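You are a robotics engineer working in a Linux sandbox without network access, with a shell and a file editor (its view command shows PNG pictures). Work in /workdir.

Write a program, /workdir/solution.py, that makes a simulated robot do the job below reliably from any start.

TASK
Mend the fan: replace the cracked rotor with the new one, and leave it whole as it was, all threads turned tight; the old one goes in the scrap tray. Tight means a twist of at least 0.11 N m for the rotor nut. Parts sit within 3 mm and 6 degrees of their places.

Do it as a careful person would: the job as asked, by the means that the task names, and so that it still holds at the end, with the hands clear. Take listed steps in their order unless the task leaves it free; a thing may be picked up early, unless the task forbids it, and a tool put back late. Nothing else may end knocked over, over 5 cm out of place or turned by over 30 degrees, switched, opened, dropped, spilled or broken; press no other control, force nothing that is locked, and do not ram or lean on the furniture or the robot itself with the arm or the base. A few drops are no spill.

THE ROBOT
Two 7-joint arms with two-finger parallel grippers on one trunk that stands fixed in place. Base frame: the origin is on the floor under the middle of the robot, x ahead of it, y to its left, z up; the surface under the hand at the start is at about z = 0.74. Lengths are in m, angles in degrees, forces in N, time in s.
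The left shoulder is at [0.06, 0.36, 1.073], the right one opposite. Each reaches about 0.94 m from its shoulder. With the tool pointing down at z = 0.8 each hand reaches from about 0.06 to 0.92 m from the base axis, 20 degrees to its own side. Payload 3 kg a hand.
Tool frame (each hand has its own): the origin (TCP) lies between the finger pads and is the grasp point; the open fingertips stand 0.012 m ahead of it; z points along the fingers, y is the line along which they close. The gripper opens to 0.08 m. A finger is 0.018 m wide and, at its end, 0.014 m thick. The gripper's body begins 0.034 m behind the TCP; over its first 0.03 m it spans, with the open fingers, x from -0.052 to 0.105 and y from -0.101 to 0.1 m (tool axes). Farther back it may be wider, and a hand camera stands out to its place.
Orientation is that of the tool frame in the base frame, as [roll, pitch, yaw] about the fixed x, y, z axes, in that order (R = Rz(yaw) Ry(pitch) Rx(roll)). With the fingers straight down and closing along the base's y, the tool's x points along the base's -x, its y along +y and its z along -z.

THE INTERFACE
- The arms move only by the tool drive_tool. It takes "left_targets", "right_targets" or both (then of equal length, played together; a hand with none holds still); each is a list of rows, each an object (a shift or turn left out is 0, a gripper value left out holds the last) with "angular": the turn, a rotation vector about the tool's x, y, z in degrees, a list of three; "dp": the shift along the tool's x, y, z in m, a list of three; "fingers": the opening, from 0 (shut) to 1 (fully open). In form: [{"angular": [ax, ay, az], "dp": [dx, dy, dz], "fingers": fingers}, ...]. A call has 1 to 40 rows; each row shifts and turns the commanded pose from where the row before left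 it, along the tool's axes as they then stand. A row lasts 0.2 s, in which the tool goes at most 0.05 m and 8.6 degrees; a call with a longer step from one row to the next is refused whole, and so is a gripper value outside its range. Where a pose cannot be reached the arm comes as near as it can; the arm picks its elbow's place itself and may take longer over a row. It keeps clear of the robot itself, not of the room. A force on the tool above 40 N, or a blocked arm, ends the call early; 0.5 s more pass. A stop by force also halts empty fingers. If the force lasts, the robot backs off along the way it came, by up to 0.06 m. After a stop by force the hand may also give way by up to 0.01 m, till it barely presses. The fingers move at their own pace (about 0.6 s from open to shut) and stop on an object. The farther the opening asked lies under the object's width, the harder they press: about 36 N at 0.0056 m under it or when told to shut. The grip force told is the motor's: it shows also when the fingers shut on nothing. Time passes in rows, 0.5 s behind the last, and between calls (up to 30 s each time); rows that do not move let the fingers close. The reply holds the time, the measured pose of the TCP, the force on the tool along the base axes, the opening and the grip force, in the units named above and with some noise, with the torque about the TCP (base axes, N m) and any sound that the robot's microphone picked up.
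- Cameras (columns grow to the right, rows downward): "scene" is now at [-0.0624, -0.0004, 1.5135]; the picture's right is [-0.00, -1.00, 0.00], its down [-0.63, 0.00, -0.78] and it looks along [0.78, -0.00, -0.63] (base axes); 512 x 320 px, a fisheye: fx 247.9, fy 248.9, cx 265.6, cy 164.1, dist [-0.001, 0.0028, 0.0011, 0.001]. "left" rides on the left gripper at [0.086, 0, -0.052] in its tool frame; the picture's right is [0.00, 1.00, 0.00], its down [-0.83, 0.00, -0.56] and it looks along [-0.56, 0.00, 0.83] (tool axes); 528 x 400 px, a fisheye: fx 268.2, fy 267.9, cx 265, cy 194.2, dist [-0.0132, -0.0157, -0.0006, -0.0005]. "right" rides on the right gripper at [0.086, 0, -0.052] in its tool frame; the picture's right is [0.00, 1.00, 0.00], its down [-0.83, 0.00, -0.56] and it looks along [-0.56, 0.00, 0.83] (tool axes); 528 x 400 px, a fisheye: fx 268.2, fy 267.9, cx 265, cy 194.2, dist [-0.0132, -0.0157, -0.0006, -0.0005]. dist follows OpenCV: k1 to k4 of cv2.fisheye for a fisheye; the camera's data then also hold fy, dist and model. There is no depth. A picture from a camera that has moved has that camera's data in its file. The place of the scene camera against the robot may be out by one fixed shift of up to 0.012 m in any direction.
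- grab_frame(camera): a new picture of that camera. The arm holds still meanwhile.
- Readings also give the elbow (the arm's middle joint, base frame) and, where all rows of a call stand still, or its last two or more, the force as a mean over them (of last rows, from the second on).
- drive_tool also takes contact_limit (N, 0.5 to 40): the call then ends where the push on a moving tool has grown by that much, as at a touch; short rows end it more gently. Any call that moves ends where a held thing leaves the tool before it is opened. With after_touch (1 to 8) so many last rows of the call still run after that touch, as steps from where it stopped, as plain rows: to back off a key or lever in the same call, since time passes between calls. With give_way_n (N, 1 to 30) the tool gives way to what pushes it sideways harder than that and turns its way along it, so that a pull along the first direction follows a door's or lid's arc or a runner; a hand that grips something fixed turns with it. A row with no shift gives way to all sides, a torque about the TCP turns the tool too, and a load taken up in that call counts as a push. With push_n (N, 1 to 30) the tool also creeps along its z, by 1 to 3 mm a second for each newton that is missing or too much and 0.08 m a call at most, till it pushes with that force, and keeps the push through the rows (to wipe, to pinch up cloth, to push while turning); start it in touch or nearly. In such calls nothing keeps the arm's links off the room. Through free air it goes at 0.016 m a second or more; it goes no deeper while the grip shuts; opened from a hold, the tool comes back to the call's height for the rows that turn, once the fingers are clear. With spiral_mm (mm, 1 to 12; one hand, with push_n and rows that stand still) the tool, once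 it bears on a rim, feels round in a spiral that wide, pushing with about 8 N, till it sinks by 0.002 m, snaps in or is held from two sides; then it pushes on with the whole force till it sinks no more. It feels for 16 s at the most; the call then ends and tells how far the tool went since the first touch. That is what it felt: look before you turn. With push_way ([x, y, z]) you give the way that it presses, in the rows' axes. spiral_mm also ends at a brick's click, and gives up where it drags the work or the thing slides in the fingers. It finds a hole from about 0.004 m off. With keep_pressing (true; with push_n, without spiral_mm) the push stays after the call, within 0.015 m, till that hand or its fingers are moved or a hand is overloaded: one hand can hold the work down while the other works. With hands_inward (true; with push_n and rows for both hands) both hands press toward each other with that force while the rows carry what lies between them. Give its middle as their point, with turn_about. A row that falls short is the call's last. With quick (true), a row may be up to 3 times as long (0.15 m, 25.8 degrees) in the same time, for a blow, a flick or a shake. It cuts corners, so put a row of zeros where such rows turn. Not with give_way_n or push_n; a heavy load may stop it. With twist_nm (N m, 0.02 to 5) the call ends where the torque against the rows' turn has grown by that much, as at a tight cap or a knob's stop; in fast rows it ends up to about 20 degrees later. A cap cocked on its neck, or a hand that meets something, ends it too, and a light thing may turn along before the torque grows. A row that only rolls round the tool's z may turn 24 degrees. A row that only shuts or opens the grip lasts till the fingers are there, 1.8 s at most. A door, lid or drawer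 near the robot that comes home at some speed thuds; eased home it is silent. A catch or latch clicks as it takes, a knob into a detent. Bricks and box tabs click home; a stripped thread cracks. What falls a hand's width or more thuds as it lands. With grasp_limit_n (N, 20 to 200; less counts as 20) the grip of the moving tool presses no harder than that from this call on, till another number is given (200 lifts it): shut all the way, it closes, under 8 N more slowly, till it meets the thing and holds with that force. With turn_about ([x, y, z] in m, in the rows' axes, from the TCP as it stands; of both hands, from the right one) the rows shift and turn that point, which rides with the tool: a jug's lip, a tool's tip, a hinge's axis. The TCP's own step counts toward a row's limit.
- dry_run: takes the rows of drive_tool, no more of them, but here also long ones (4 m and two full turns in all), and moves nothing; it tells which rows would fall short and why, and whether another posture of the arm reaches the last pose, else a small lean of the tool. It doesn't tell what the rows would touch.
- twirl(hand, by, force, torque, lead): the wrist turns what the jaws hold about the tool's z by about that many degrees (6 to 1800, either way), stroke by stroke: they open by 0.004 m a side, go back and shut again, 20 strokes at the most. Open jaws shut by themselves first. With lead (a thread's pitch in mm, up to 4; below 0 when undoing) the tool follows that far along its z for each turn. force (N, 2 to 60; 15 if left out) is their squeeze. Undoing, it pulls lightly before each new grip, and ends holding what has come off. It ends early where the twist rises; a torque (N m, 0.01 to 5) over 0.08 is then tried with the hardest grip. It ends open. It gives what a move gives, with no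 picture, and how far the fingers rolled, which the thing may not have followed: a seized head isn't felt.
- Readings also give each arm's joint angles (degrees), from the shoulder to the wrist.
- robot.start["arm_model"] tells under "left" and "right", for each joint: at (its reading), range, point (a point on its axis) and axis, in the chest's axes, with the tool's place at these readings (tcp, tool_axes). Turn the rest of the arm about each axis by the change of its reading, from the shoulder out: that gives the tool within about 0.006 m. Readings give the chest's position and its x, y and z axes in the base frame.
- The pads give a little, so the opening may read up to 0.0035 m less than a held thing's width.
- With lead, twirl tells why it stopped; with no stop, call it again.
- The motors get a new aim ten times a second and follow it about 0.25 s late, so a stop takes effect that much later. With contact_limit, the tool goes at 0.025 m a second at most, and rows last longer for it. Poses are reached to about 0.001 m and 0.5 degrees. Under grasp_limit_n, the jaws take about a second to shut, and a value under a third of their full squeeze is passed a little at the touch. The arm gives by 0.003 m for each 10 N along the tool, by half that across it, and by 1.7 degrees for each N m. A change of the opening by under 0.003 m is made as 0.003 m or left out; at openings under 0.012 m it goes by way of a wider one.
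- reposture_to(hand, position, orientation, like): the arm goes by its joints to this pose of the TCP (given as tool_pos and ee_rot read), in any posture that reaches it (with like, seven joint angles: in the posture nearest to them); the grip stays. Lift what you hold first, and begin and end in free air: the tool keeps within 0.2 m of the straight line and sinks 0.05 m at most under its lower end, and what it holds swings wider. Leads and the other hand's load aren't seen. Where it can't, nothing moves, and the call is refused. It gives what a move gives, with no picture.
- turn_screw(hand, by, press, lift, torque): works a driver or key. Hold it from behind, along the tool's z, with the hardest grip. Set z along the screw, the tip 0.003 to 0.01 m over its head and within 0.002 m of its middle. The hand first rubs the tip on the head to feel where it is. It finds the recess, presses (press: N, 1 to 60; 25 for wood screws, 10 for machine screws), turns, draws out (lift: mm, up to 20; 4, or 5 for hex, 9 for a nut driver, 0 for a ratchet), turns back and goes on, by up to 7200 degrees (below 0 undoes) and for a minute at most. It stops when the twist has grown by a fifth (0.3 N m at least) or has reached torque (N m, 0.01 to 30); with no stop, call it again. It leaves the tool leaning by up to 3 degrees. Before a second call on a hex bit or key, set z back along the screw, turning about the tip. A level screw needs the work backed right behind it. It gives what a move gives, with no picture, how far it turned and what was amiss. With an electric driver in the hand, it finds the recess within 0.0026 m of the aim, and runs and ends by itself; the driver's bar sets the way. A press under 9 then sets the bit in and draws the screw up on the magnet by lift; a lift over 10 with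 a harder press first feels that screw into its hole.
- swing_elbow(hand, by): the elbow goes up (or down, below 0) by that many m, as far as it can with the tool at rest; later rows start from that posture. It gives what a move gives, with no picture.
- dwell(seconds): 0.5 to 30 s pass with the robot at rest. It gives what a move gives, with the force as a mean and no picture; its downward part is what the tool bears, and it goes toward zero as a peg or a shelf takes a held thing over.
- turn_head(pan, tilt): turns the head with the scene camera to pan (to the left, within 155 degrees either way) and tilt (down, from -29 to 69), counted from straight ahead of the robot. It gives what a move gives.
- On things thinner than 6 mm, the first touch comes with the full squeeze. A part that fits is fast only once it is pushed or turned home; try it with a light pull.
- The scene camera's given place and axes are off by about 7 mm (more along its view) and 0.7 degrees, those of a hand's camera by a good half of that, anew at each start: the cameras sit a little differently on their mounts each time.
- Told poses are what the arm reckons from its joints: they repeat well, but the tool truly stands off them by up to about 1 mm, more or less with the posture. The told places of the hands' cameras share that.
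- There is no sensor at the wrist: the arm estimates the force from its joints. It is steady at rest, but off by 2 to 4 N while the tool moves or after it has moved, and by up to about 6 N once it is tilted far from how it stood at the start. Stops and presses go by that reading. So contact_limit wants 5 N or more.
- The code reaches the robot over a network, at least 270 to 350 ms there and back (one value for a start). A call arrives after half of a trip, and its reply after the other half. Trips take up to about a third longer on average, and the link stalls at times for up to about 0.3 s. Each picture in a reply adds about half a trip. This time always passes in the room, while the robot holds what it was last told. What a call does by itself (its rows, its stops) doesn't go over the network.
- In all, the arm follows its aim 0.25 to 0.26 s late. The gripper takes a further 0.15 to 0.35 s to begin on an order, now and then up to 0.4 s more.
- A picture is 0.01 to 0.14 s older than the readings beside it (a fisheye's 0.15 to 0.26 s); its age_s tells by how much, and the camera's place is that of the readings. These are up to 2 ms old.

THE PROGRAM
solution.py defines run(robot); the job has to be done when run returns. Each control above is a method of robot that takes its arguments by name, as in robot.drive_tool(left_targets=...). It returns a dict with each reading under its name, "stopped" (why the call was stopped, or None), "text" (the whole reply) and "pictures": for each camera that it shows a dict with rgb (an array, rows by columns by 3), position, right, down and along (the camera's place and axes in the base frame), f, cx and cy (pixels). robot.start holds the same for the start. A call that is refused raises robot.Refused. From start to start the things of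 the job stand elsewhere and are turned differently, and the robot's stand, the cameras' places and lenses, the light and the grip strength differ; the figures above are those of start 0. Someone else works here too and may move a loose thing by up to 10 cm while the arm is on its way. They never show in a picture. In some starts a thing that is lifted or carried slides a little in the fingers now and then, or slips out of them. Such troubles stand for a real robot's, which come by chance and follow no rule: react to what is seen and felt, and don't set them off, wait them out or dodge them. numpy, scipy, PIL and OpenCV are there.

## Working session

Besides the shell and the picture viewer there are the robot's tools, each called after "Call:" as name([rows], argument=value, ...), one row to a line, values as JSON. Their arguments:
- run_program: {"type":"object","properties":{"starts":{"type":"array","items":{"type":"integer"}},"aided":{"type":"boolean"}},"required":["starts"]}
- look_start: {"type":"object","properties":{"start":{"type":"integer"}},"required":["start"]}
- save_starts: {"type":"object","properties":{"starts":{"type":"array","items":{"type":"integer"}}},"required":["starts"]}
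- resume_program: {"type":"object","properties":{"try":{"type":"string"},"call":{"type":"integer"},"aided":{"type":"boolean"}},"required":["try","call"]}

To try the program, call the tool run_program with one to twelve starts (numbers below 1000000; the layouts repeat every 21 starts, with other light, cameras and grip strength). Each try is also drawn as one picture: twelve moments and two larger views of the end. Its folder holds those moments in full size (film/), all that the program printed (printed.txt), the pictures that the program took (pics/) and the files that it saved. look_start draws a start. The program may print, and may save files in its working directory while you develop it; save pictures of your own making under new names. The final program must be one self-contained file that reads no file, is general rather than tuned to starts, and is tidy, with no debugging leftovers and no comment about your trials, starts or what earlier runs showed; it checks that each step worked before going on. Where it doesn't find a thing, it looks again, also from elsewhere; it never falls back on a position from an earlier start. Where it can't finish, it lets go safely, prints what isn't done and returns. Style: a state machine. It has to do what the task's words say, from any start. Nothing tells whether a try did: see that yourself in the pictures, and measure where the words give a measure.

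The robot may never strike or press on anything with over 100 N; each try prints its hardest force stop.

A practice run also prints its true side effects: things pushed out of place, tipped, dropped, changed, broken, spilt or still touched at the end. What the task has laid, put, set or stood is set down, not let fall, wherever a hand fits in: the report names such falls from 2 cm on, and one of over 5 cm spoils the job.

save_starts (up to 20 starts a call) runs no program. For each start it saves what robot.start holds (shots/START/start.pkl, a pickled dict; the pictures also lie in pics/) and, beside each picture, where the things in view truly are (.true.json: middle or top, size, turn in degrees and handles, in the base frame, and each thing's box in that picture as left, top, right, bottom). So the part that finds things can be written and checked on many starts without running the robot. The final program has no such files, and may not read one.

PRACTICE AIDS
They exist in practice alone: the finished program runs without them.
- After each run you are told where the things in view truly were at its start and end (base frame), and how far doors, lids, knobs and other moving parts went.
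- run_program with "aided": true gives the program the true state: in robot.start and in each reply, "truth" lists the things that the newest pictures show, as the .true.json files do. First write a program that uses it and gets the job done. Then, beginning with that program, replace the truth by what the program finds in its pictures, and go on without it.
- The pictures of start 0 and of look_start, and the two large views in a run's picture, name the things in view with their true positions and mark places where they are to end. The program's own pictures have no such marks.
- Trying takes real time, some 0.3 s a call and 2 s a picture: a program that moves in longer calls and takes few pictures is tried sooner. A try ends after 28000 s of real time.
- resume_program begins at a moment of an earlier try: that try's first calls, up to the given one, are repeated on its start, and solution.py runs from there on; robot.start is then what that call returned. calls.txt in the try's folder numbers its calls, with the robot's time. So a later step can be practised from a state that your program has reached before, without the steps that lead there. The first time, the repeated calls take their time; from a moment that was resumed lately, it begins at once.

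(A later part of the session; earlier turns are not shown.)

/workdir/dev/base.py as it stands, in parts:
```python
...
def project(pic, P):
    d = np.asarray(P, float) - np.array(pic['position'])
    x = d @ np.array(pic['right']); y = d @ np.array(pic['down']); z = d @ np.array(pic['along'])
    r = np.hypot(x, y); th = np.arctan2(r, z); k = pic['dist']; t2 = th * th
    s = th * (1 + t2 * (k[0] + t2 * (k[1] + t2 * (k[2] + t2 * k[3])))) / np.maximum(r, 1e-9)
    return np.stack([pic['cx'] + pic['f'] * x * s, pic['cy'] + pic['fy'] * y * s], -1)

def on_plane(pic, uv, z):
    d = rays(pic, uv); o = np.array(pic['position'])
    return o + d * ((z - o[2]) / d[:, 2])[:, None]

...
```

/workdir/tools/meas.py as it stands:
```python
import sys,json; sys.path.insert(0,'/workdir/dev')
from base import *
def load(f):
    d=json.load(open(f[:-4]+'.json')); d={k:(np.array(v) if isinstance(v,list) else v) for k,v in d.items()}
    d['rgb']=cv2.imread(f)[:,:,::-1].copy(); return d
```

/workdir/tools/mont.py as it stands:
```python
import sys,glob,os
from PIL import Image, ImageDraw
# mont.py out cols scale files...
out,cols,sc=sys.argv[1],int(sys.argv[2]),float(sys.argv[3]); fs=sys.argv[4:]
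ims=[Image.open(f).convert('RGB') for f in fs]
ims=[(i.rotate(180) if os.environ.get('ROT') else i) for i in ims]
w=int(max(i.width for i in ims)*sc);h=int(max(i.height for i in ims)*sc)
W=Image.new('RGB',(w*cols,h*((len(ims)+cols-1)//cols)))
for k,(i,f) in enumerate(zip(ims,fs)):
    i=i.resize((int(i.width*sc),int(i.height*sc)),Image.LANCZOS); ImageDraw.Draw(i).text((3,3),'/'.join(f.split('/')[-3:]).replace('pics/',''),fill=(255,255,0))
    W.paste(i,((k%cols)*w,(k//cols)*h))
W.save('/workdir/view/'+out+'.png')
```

View /workdir/view/a.png

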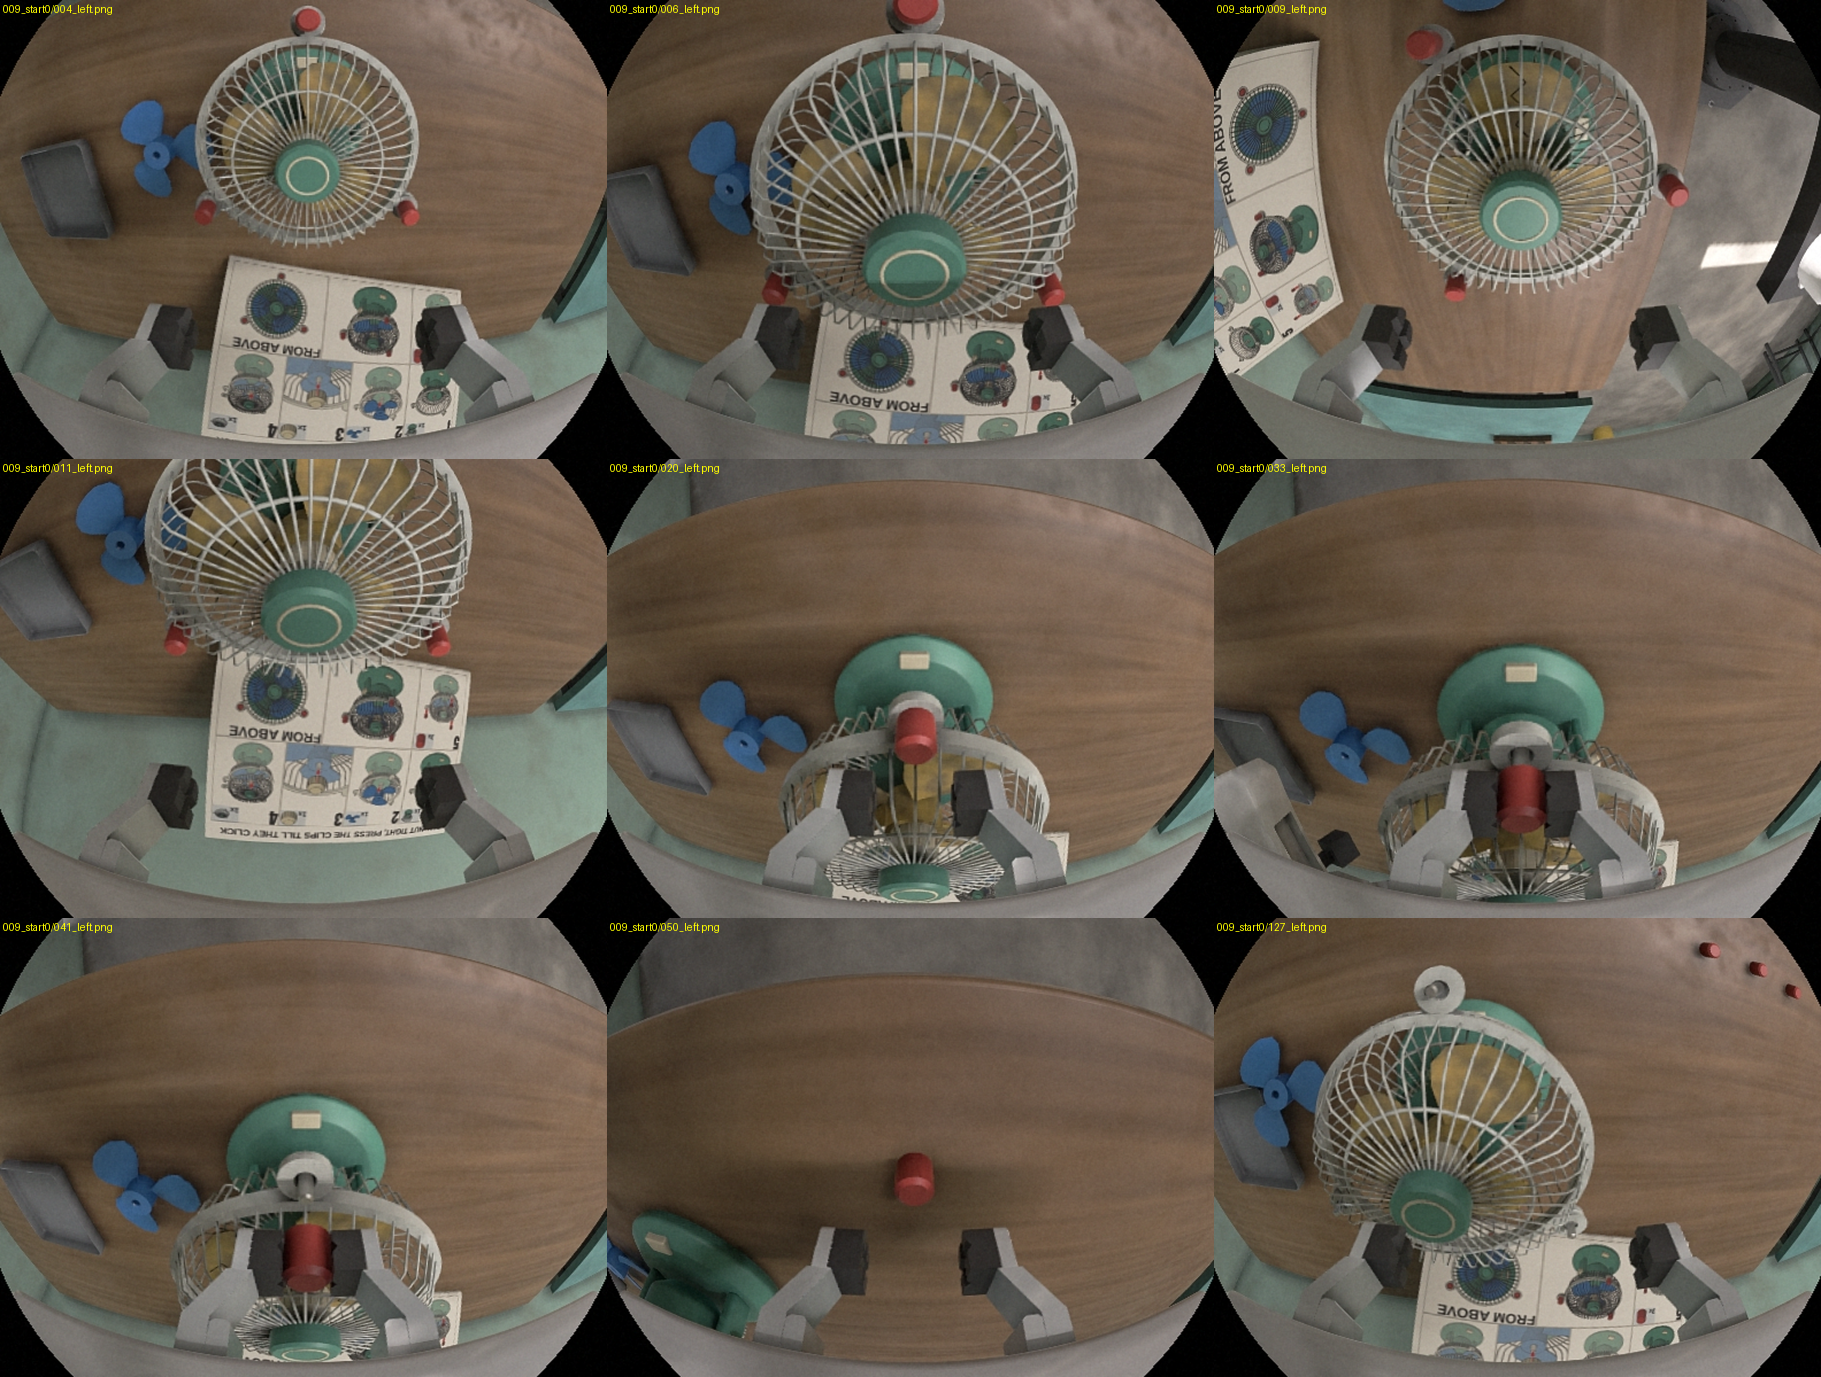

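View /workdir/view/b.png

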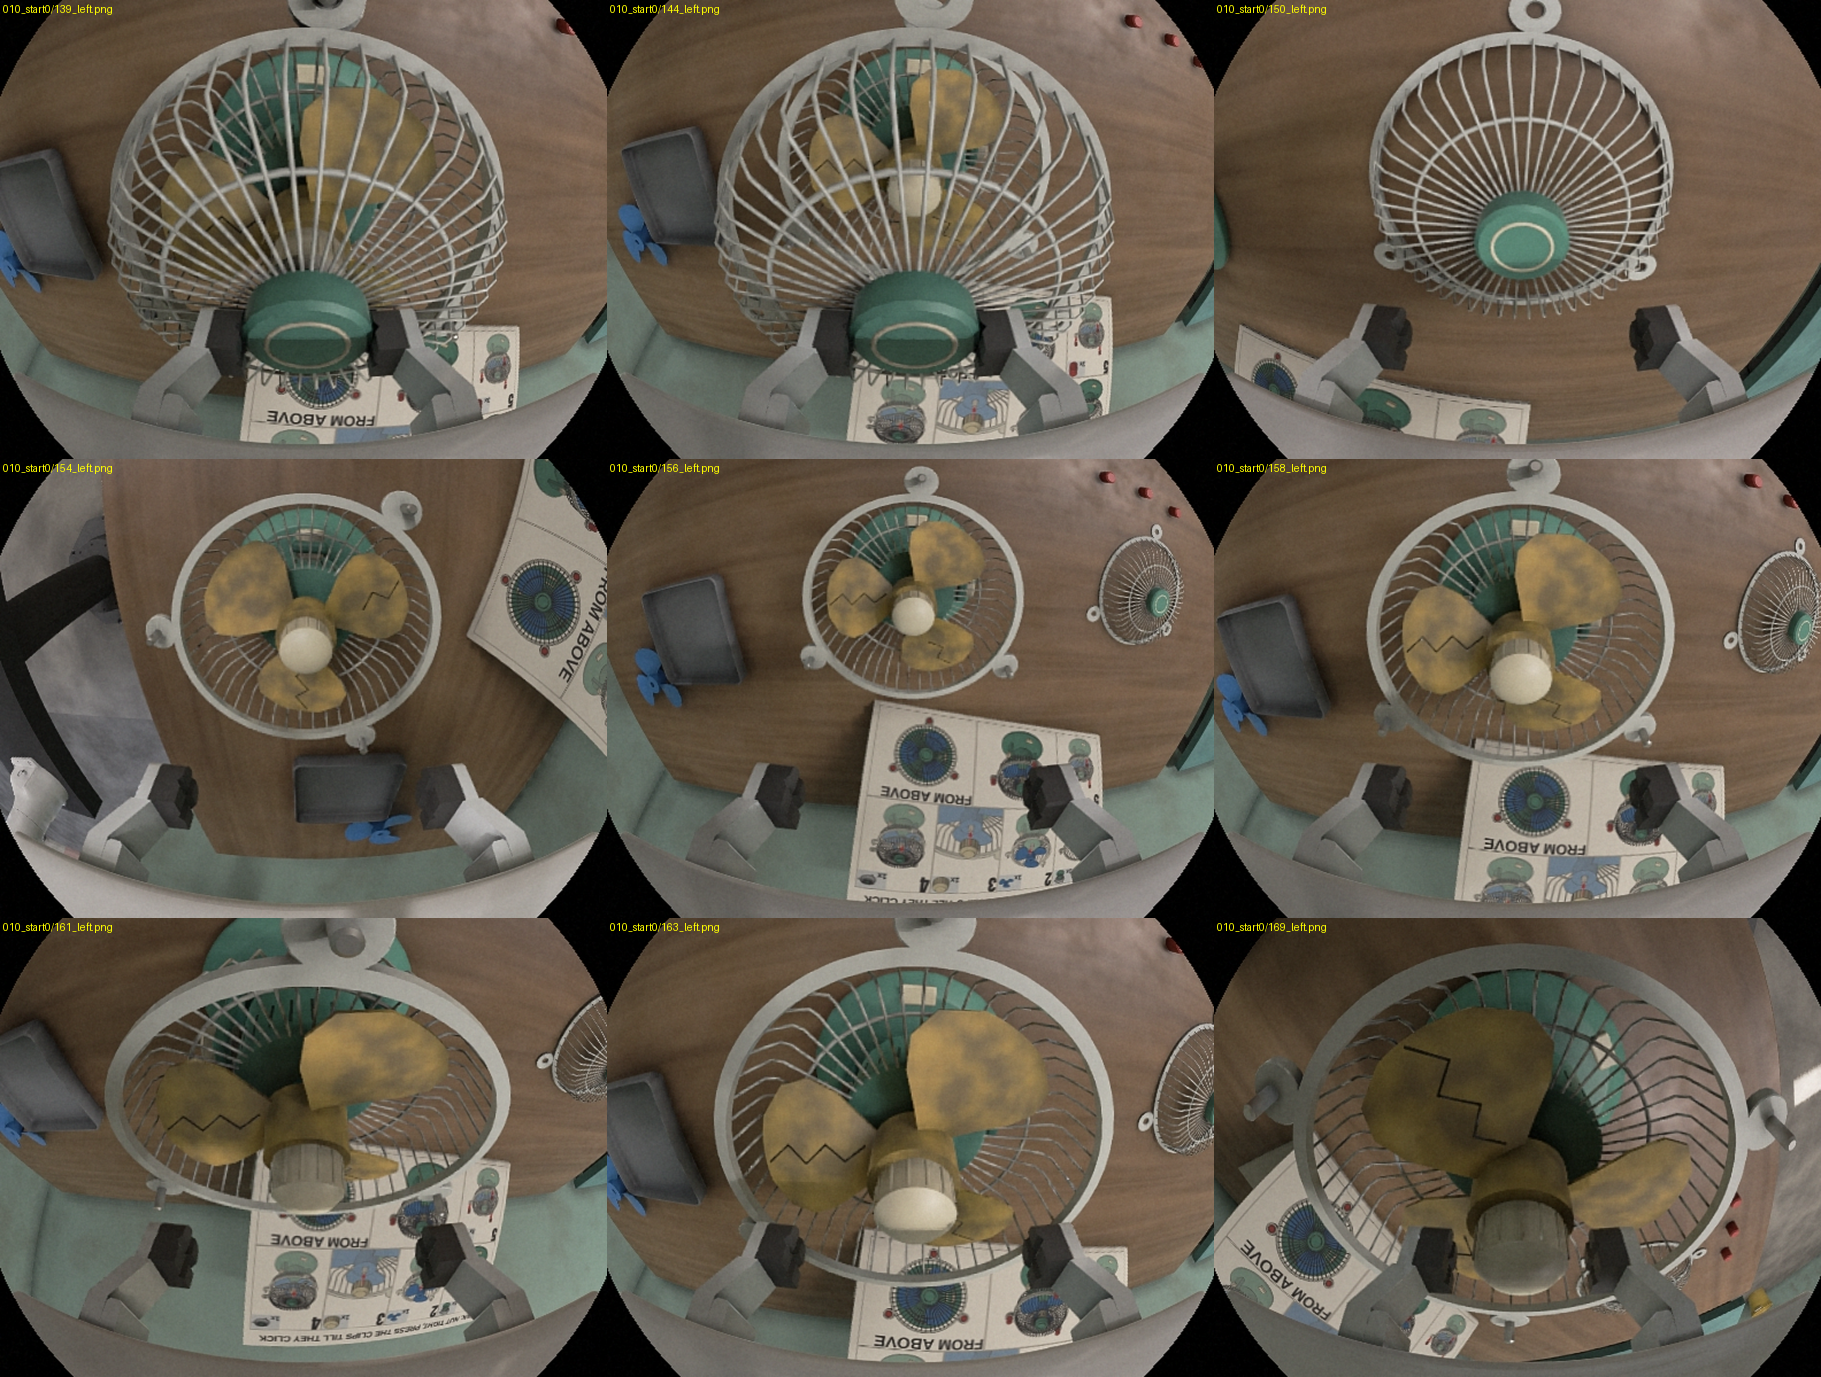

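```bash
cd /workdir && ls runs/010_start0 runs/010_start0/film; head -c 2500 runs/010_start0/printed.txt; echo; python3 - <<'E'
import sys; sys.path.insert(0,'tools')
from meas import *
import glob
for f in sorted(glob.glob('runs/009_start0/pics/*left.png'))[-8:]+sorted(glob.glob('runs/010_start0/pics/*left.png'))[:6]:
    p=load(f); r=p['rgb'].astype(float)
    m=(r[...,2]>1.8*r[...,0])&(r[...,2]>1.25*r[...,1])&(r[...,2]>60)
    n,l,st,c=cv2.connectedComponentsWithStats(m.astype(np.uint8))
    if n>1:
        i=1+st[1:,4].argmax(); print(f,on_plane(p,c[i],0.75).round(3),st[i,4])
E
P=runs/009_start0/pics; Q=runs/010_start0/pics; python3 tools/mont.py a 3 1 $P/090_left.png $P/100_scene.png $P/102_left.png $Q/109_left.png $Q/124_left.png $Q/129_left.png
```

```text
runs/010_start0:
calls.txt
film
film.png
pics
printed.txt
solution.py

runs/010_start0/film:
00_0s.png
01_22s.png
02_48s.png
03_65s.png
04_82s.png
05_104s.png
06_125s.png
07_149s.png
08_176s.png
09_212s.png
10_249s.png
11_299s.png
press t 168.9 [0.6329 0.1548 0.9255] [-111.8, -27.7, -101.2] F [-6.  -3.2 16.9] Mz 0.08 o 0.0 g 25.8 
pulled t 170.3 [0.7597 0.0639 0.8941] [179.9, -0.2, 120.3] F [ 0.4 -0.5 -4.3] Mz -0.13 o 0.0151 g 35.8 
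[-6.0, -3.1, 16.9]
pulled t 171.8 [0.76   0.0644 0.8948] [180.0, -0.2, 120.3] F [-2.2  1.3 -7.6] Mz -0.09 o 0.0151 g 36.3 
[-5.8, -2.5, 17.2]
pulled t 173.4 [0.7594 0.065  0.8956] [-179.9, -0.3, 120.4] F [ -2.8   3.3 -11.7] Mz -0.08 o 0.0151 g 36.2 
[-5.7, -2.0, 17.6]
pulled t 174.9 [0.759  0.066  0.8967] [-179.9, -0.4, 120.4] F [ -2.9   6.1 -15.1] Mz -0.02 o 0.0151 g 35.8 
[-6.2, -1.5, 17.9]
pulled t 176.3 [0.7588 0.067  0.898 ] [-179.9, -0.5, 120.4] F [ -2.9   6.7 -16.7] Mz -0.06 o 0.0148 g 35.8 
[-6.6, -1.0, 18.2]
   TRUTH [('rotor nut', [0.709, 0.152, 0.892], -90.0, 1), ('uard clip', [0.589, 0.329, 0.749], -65.0, 0), ('uard clip', [0.759, 0.066, 0.893], -88.0, 1), ('uard clip', [0.59, 0.4, 0.749], 28.0, 0), (' desk fan', [0.7, 0.151, 0.817], -90.0, 1)]
   ! 187.8 ['heard: pop']
set t 197.4 [0.5903 0.4699 0.7568] [179.9, -0.1, 179.8] F [ 0.3 -1.1 -1.9] Mz -0.03 o 0.0151 g 36.2 
   TRUTH [('rotor nut', [0.739, 0.088, 0.891], -93.0, 0)]
   TRUTH [('rotor nut', [0.739, 0.088, 0.891], -93.0, 0)]
   TRUTH [('rotor nut', [0.739, 0.088, 0.891], -93.0, 0)]
   TRUTH [('rotor nut', [0.739, 0.088, 0.891], -93.0, 0)]
   trim [0.7 0.2 0. ] [-0.1  0.  -0.1]
dome t 227.7 [0.7397 0.0884 0.9242] [-180.0, 0.0, 180.0] F [-0.2 -0.4  0.5] Mz 0.02 o 0.0547 g 0.3 
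knob t 230.3 [0.7397 0.0885 0.9263] [-179.9, 0.0, 180.0] F [-0.1 -0.8  0.2] Mz 0.04 o 0.041 g 36.0 
   TRUTH [('fan guard', [0.727, 0.089, 0.901], -93.0, 0), ('uard clip', [0.589, 0.329, 0.749], -65.0, 0), ('uard clip', [0.59, 0.4, 0.749], 28.0, 0)]
up t 233.8 [0.7397 0.0877 0.9464] [-179.9, 0.0, 179.9] F [-1.5 -1.  -2.1] Mz -0.11 o 0.041 g 35.8 
   TRUTH [('fan guard', [0.727, 0.088, 0.921], -93.0, 0), ('uard clip', [0.589, 0.329, 0.749], -65.0, 0), ('uard clip', [0.598, 0.468, 0.749], -30.0, 0), ('uard clip', [0.59, 0.4, 0.749], 28.0, 0), (' desk fan', [0.728, 0.089, 0.816], -93.0, 0)]
   TRUTH [('fan guard', [0.727, 0.088, 0.97], -93.0, 0), ('uard clip', [0.589, 0.329, 0.749], -65.0, 0), ('uard clip', [0.598, 0.468, 0.749], -30.0, 0), ('uard clip', [0.59, 0.4, 0.749], 28.0, 0), (' desk fan', [0.728, 0.089, 0.816], -93.0, 0)]
set t 243.9 [0.7414 0.4304 0.7888] [-180.0, 0.0, 179.8] F [ 0.8 -0.7 -0.4] Mz 0.01 o 0.041 g 35.6 
   TRUTH [('fan guard', [0.729, 0.431, 0.763], -93.0, 0), ('uard clip', [0.589, 0.329, 0.7
runs/009_start0/pics/090_left.png [[ 0.742 -0.059  0.75 ]] 2225
runs/009_start0/pics/102_left.png [[ 0.757 -0.008  0.75 ]] 314
runs/009_start0/pics/109_left.png [[ 0.774 -0.043  0.75 ]] 250
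runs/009_start0/pics/120_left.png [[1.612 0.576 0.75 ]] 10
runs/009_start0/pics/123_left.png [[ 0.78  -0.188  0.75 ]] 326
runs/009_start0/pics/125_left.png [[ 0.73  -0.134  0.75 ]] 2746
runs/009_start0/pics/127_left.png [[ 0.728 -0.139  0.75 ]] 3152
runs/010_start0/pics/109_left.png [[ 0.756 -0.007  0.75 ]] 316
runs/010_start0/pics/124_left.png [[1.602 0.571 0.75 ]] 16
runs/010_start0/pics/127_left.png [[ 0.876 -0.394  0.75 ]] 463
runs/010_start0/pics/129_left.png [[ 0.868 -0.4    0.75 ]] 525
runs/010_start0/pics/131_left.png [[ 0.87  -0.401  0.75 ]] 460
runs/010_start0/pics/139_left.png [[ 0.876 -0.399  0.75 ]] 464
```

View /workdir/view/a.png

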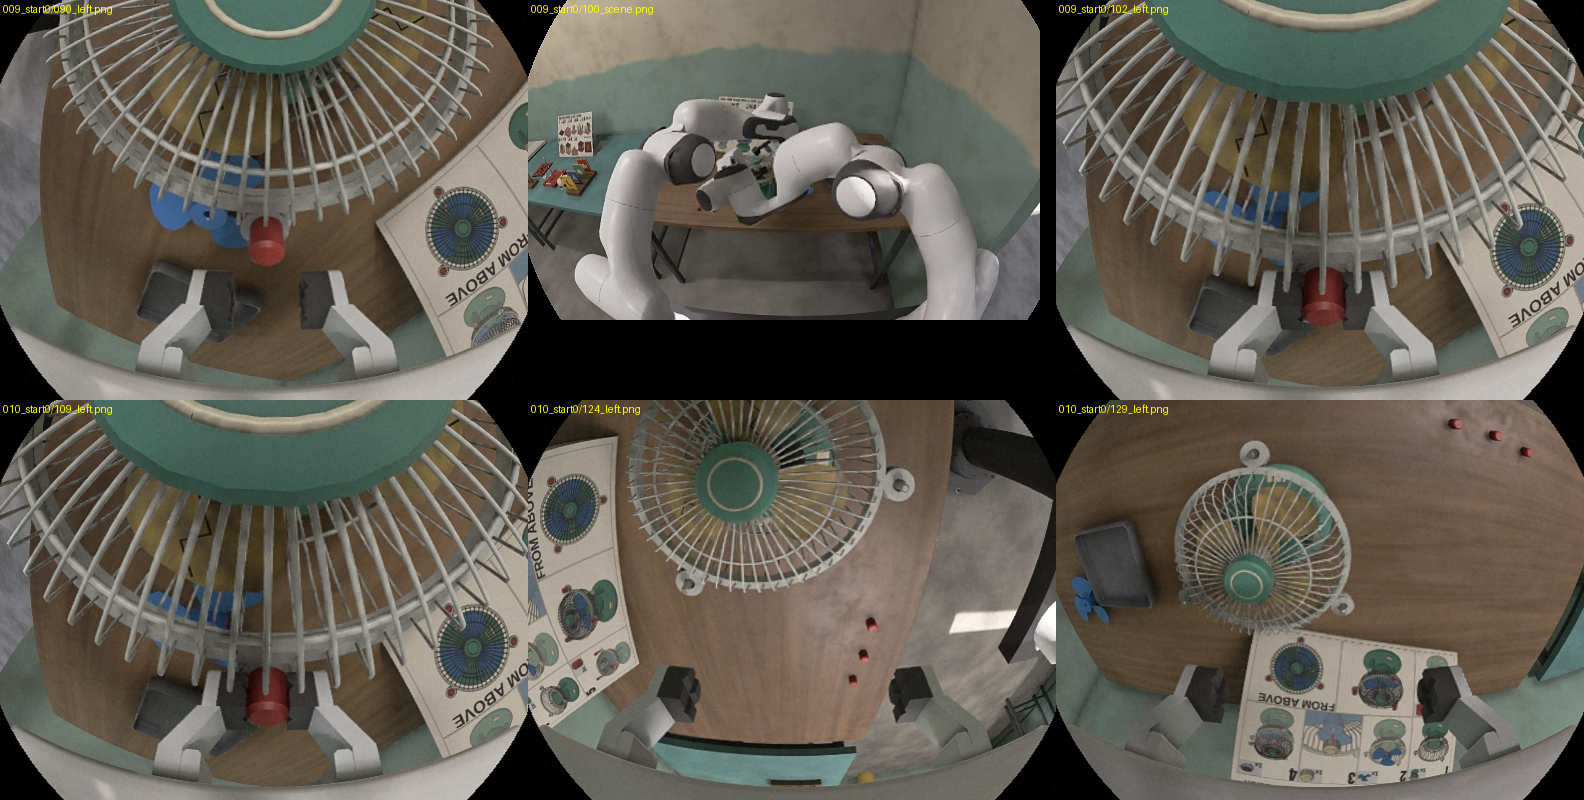

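```bash
cd /workdir && cat > tools/crop.py <<'E'
import sys,os
from PIL import Image, ImageDraw
# crop.py out cols size  file:cx,cy,half ...
out,cols,S=sys.argv[1],int(sys.argv[2]),int(sys.argv[3]); items=sys.argv[4:]
W=Image.new('RGB',(S*cols,S*((len(items)+cols-1)//cols)))
for k,it in enumerate(items):
    f,b=it.split(':'); x,y,h=map(int,b.split(','))
    i=Image.open(f).convert('RGB').crop((x-h,y-h,x+h,y+h)).resize((S,S),Image.BICUBIC)
    ImageDraw.Draw(i).text((3,3),'/'.join(f.split('/')[-3:]).replace('pics/',''),fill=(255,255,0))
    W.paste(i,((k%cols)*S,(k//cols)*S))
W.save('/workdir/view/'+out+'.png')
E
Q=runs/011_start0/pics; R=runs/012_start0/pics; python3 tools/mont.py a 4 0.85 runs/006_start0/pics/00[257]_right.png $Q/191_left.png $Q/197_left.png $Q/201_left.png $Q/214_left.png $Q/220_left.png $Q/226_left.png $R/292_left.png $R/297_left.png $R/315_left.png
```

```text
(no output)
```

View /workdir/view/a.png

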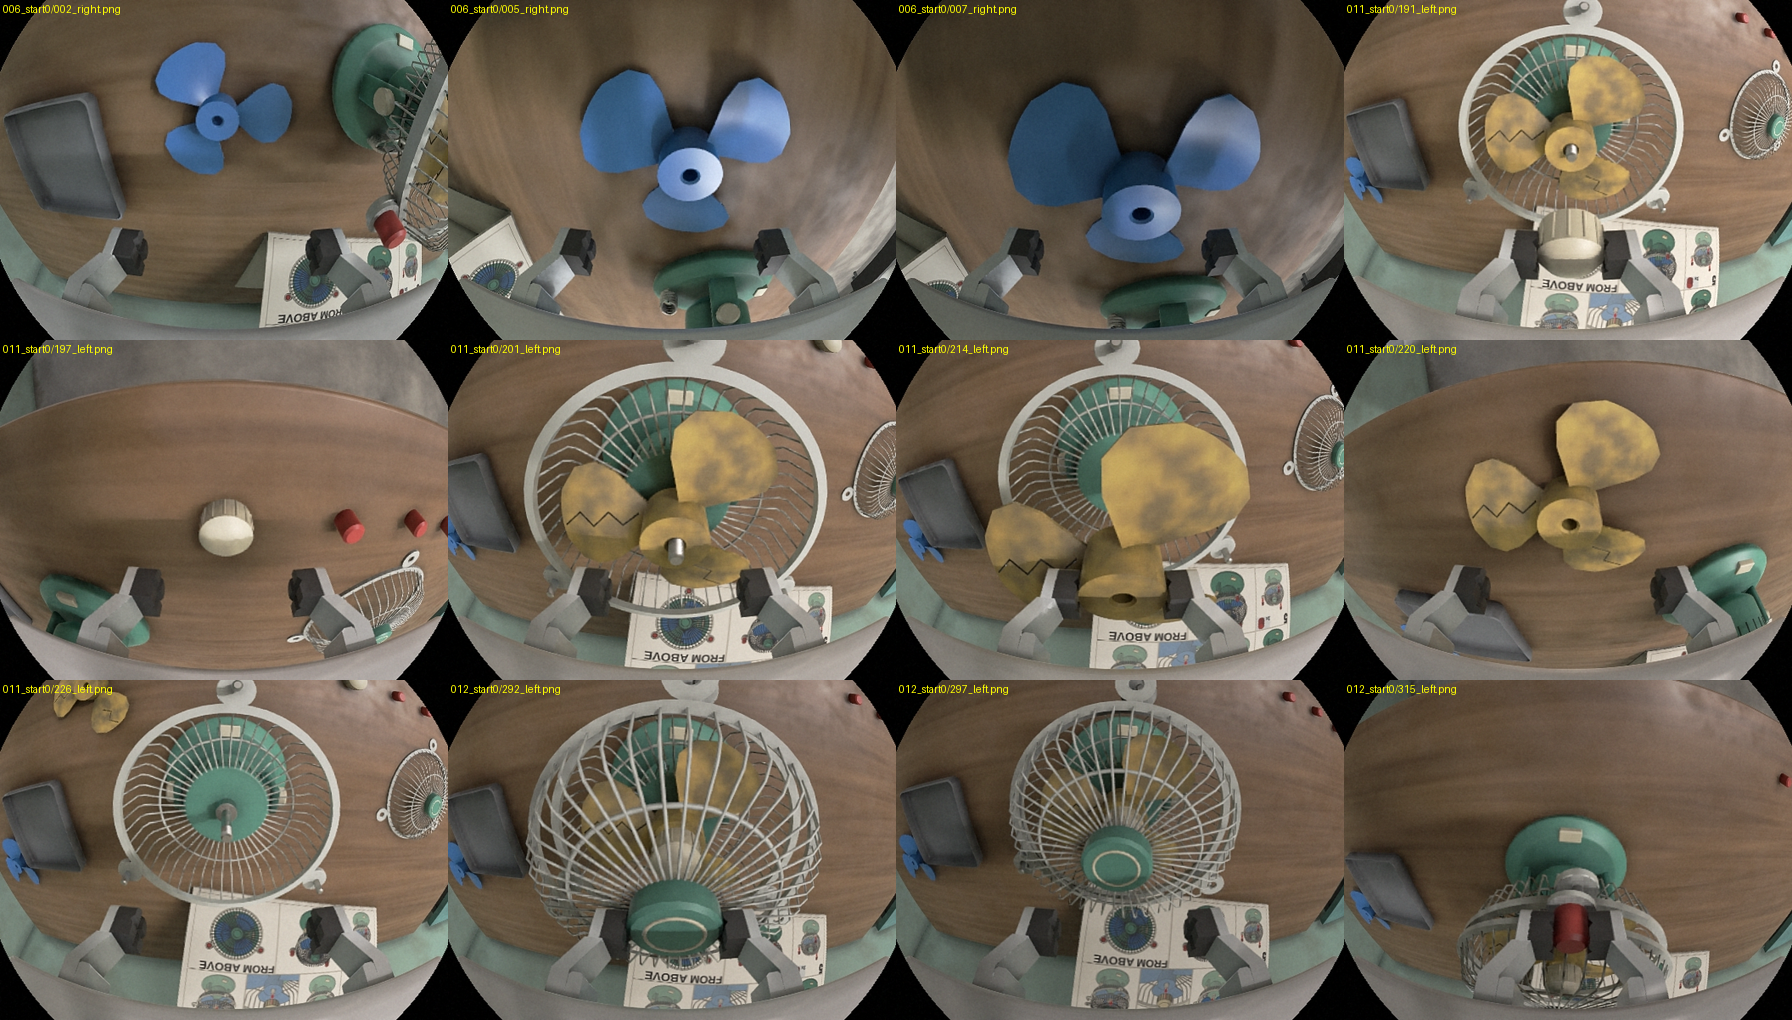

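```bash
cd /workdir && mkdir -p src && P=runs/009_start0/pics; Q=runs/011_start0/pics; python3 tools/crop.py a 4 450 $P/050_left.png:268,226,35 $P/041_left.png:268,265,70 $P/020_left.png:268,232,45 $Q/197_left.png:268,222,48 $Q/191_left.png:268,288,65 runs/010_start0/pics/150_left.png:268,205,55 $P/127_left.png:196,62,35 $Q/226_left.png:268,160,40 runs/006_start0/pics/002_right.png:80,185,90 runs/010_start0/pics/154_left.png:350,48,35 runs/010_start0/pics/150_left.png:155,222,35 runs/006_start0/pics/002_right.png:262,130,90
```

```text
(no output)
```

View /workdir/view/a.png

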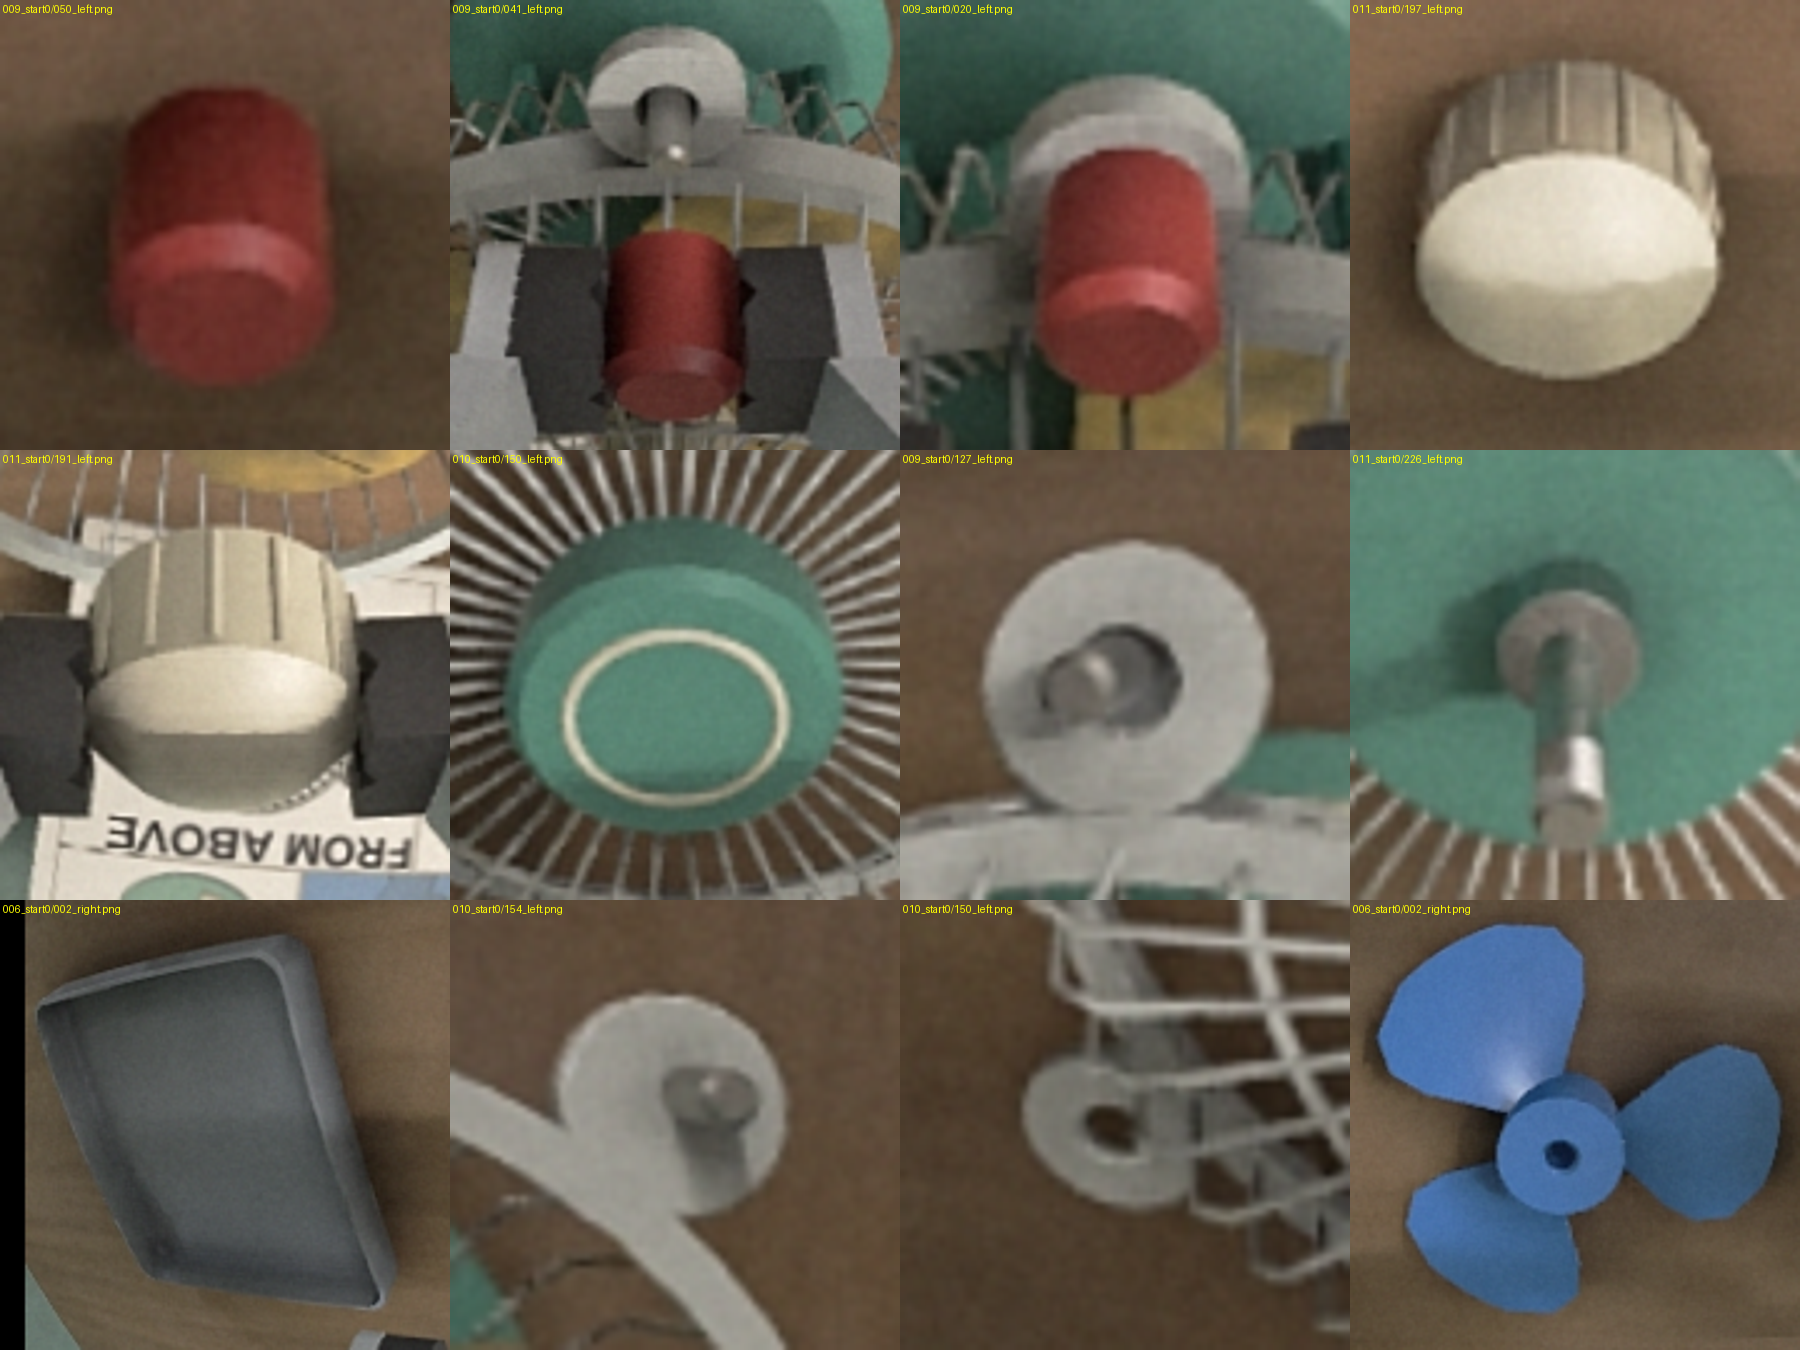

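```bash
cd /workdir && cat > tools/colours.py <<'E'
import sys,json; sys.path.insert(0,'tools')
from meas import *
np.set_printoptions(precision=2,suppress=True,linewidth=200)
D={}
W=[]
for s in range(40):
    for cam in ('left','right'):
        p=load(f'shots/{s}/pics/000_{cam}.png'); T=json.load(open(f'shots/{s}/pics/000_{cam}.true.json'))['things']
        r=cv2.GaussianBlur(p['rgb'].astype(np.float32),(0,0),0.8)
        w=np.median(p['rgb'][390:398,150:380].reshape(-1,3),0); W.append([*np.log(w[[0,2]]/w[1]),w[1],p['rgb'][391:397,255:275,1].std()])
        r=r*(w[1]/w)
        def add(k,P):
            u=project(p,np.array(P)).round().astype(int)
            if 20<u[0]<500 and 5<u[1]<255:
                c=r[u[1],u[0]]+4; D.setdefault(k,[]).append([np.log(c[0]/c[1]),np.log(c[2]/c[1]),c[1]])
        for t in T:
            if 'centre' not in t: continue
            c=np.array(t['centre'])
            if t['name']=='guard clip': add('red',c)
            if t['name']=='rotor nut':
                add('green',c+[0,0,0.033])
                for d in ([-.15,.2],[-.15,-.2],[0,.3],[-.1,-.5],[-.1,.4]): add('wood',[c[0]+d[0],c[1]+d[1],0.74])
            if t['name']=='scrap tray': add('tray',c)
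            if t['name']=='new rotor': add('blue',c+[-0.015,0,0.014])
print('white',np.percentile(W,[0,10,50,90,100],axis=0).T)
for k,v in D.items(): print(k,len(v)); print(np.percentile(v,[0,10,50,90,100],axis=0).T)
E
python3 tools/colours.py; python3 tools/mont.py a 6 0.58 $(for s in 1 2 3 5 6 7 8 9 10 11 12 13 21 22 23 24 25 26 27 28 29 30 31 32; do echo shots/$s/pics/000_right.png; done)
```

```text
white [[ -0.12  -0.07   0.03   0.08   0.11]
 [ -0.16  -0.09  -0.05   0.     0.05]
 [ 80.   107.9  129.5  151.   198.  ]
 [  0.93   1.64   2.98  19.18  40.44]]
blue 75
[[ -0.64  -0.5   -0.41  -0.28   0.03]
 [  0.05   0.32   0.38   0.45   0.53]
 [ 45.05  59.04  83.96 111.61 149.94]]
green 40
[[ -0.43  -0.4   -0.32  -0.2   -0.14]
 [ -0.14  -0.13  -0.1   -0.06  -0.04]
 [ 77.37  94.43 124.97 148.13 173.81]]
wood 272
[[  0.1    0.14   0.18   0.27   0.33]
 [ -0.32  -0.27  -0.18  -0.11  -0.03]
 [ 51.84  69.81  91.3  120.09 180.77]]
red 137
[[ -0.06   0.39   0.72   0.85   1.02]
 [ -0.2   -0.11  -0.06  -0.01   0.06]
 [ 27.91  38.16  68.46  94.78 145.85]]
tray 44
[[ -0.06  -0.05  -0.04   0.05   0.1 ]
 [  0.01   0.01   0.04   0.08   0.11]
 [ 59.03  79.13  96.82 118.36 139.06]]
```

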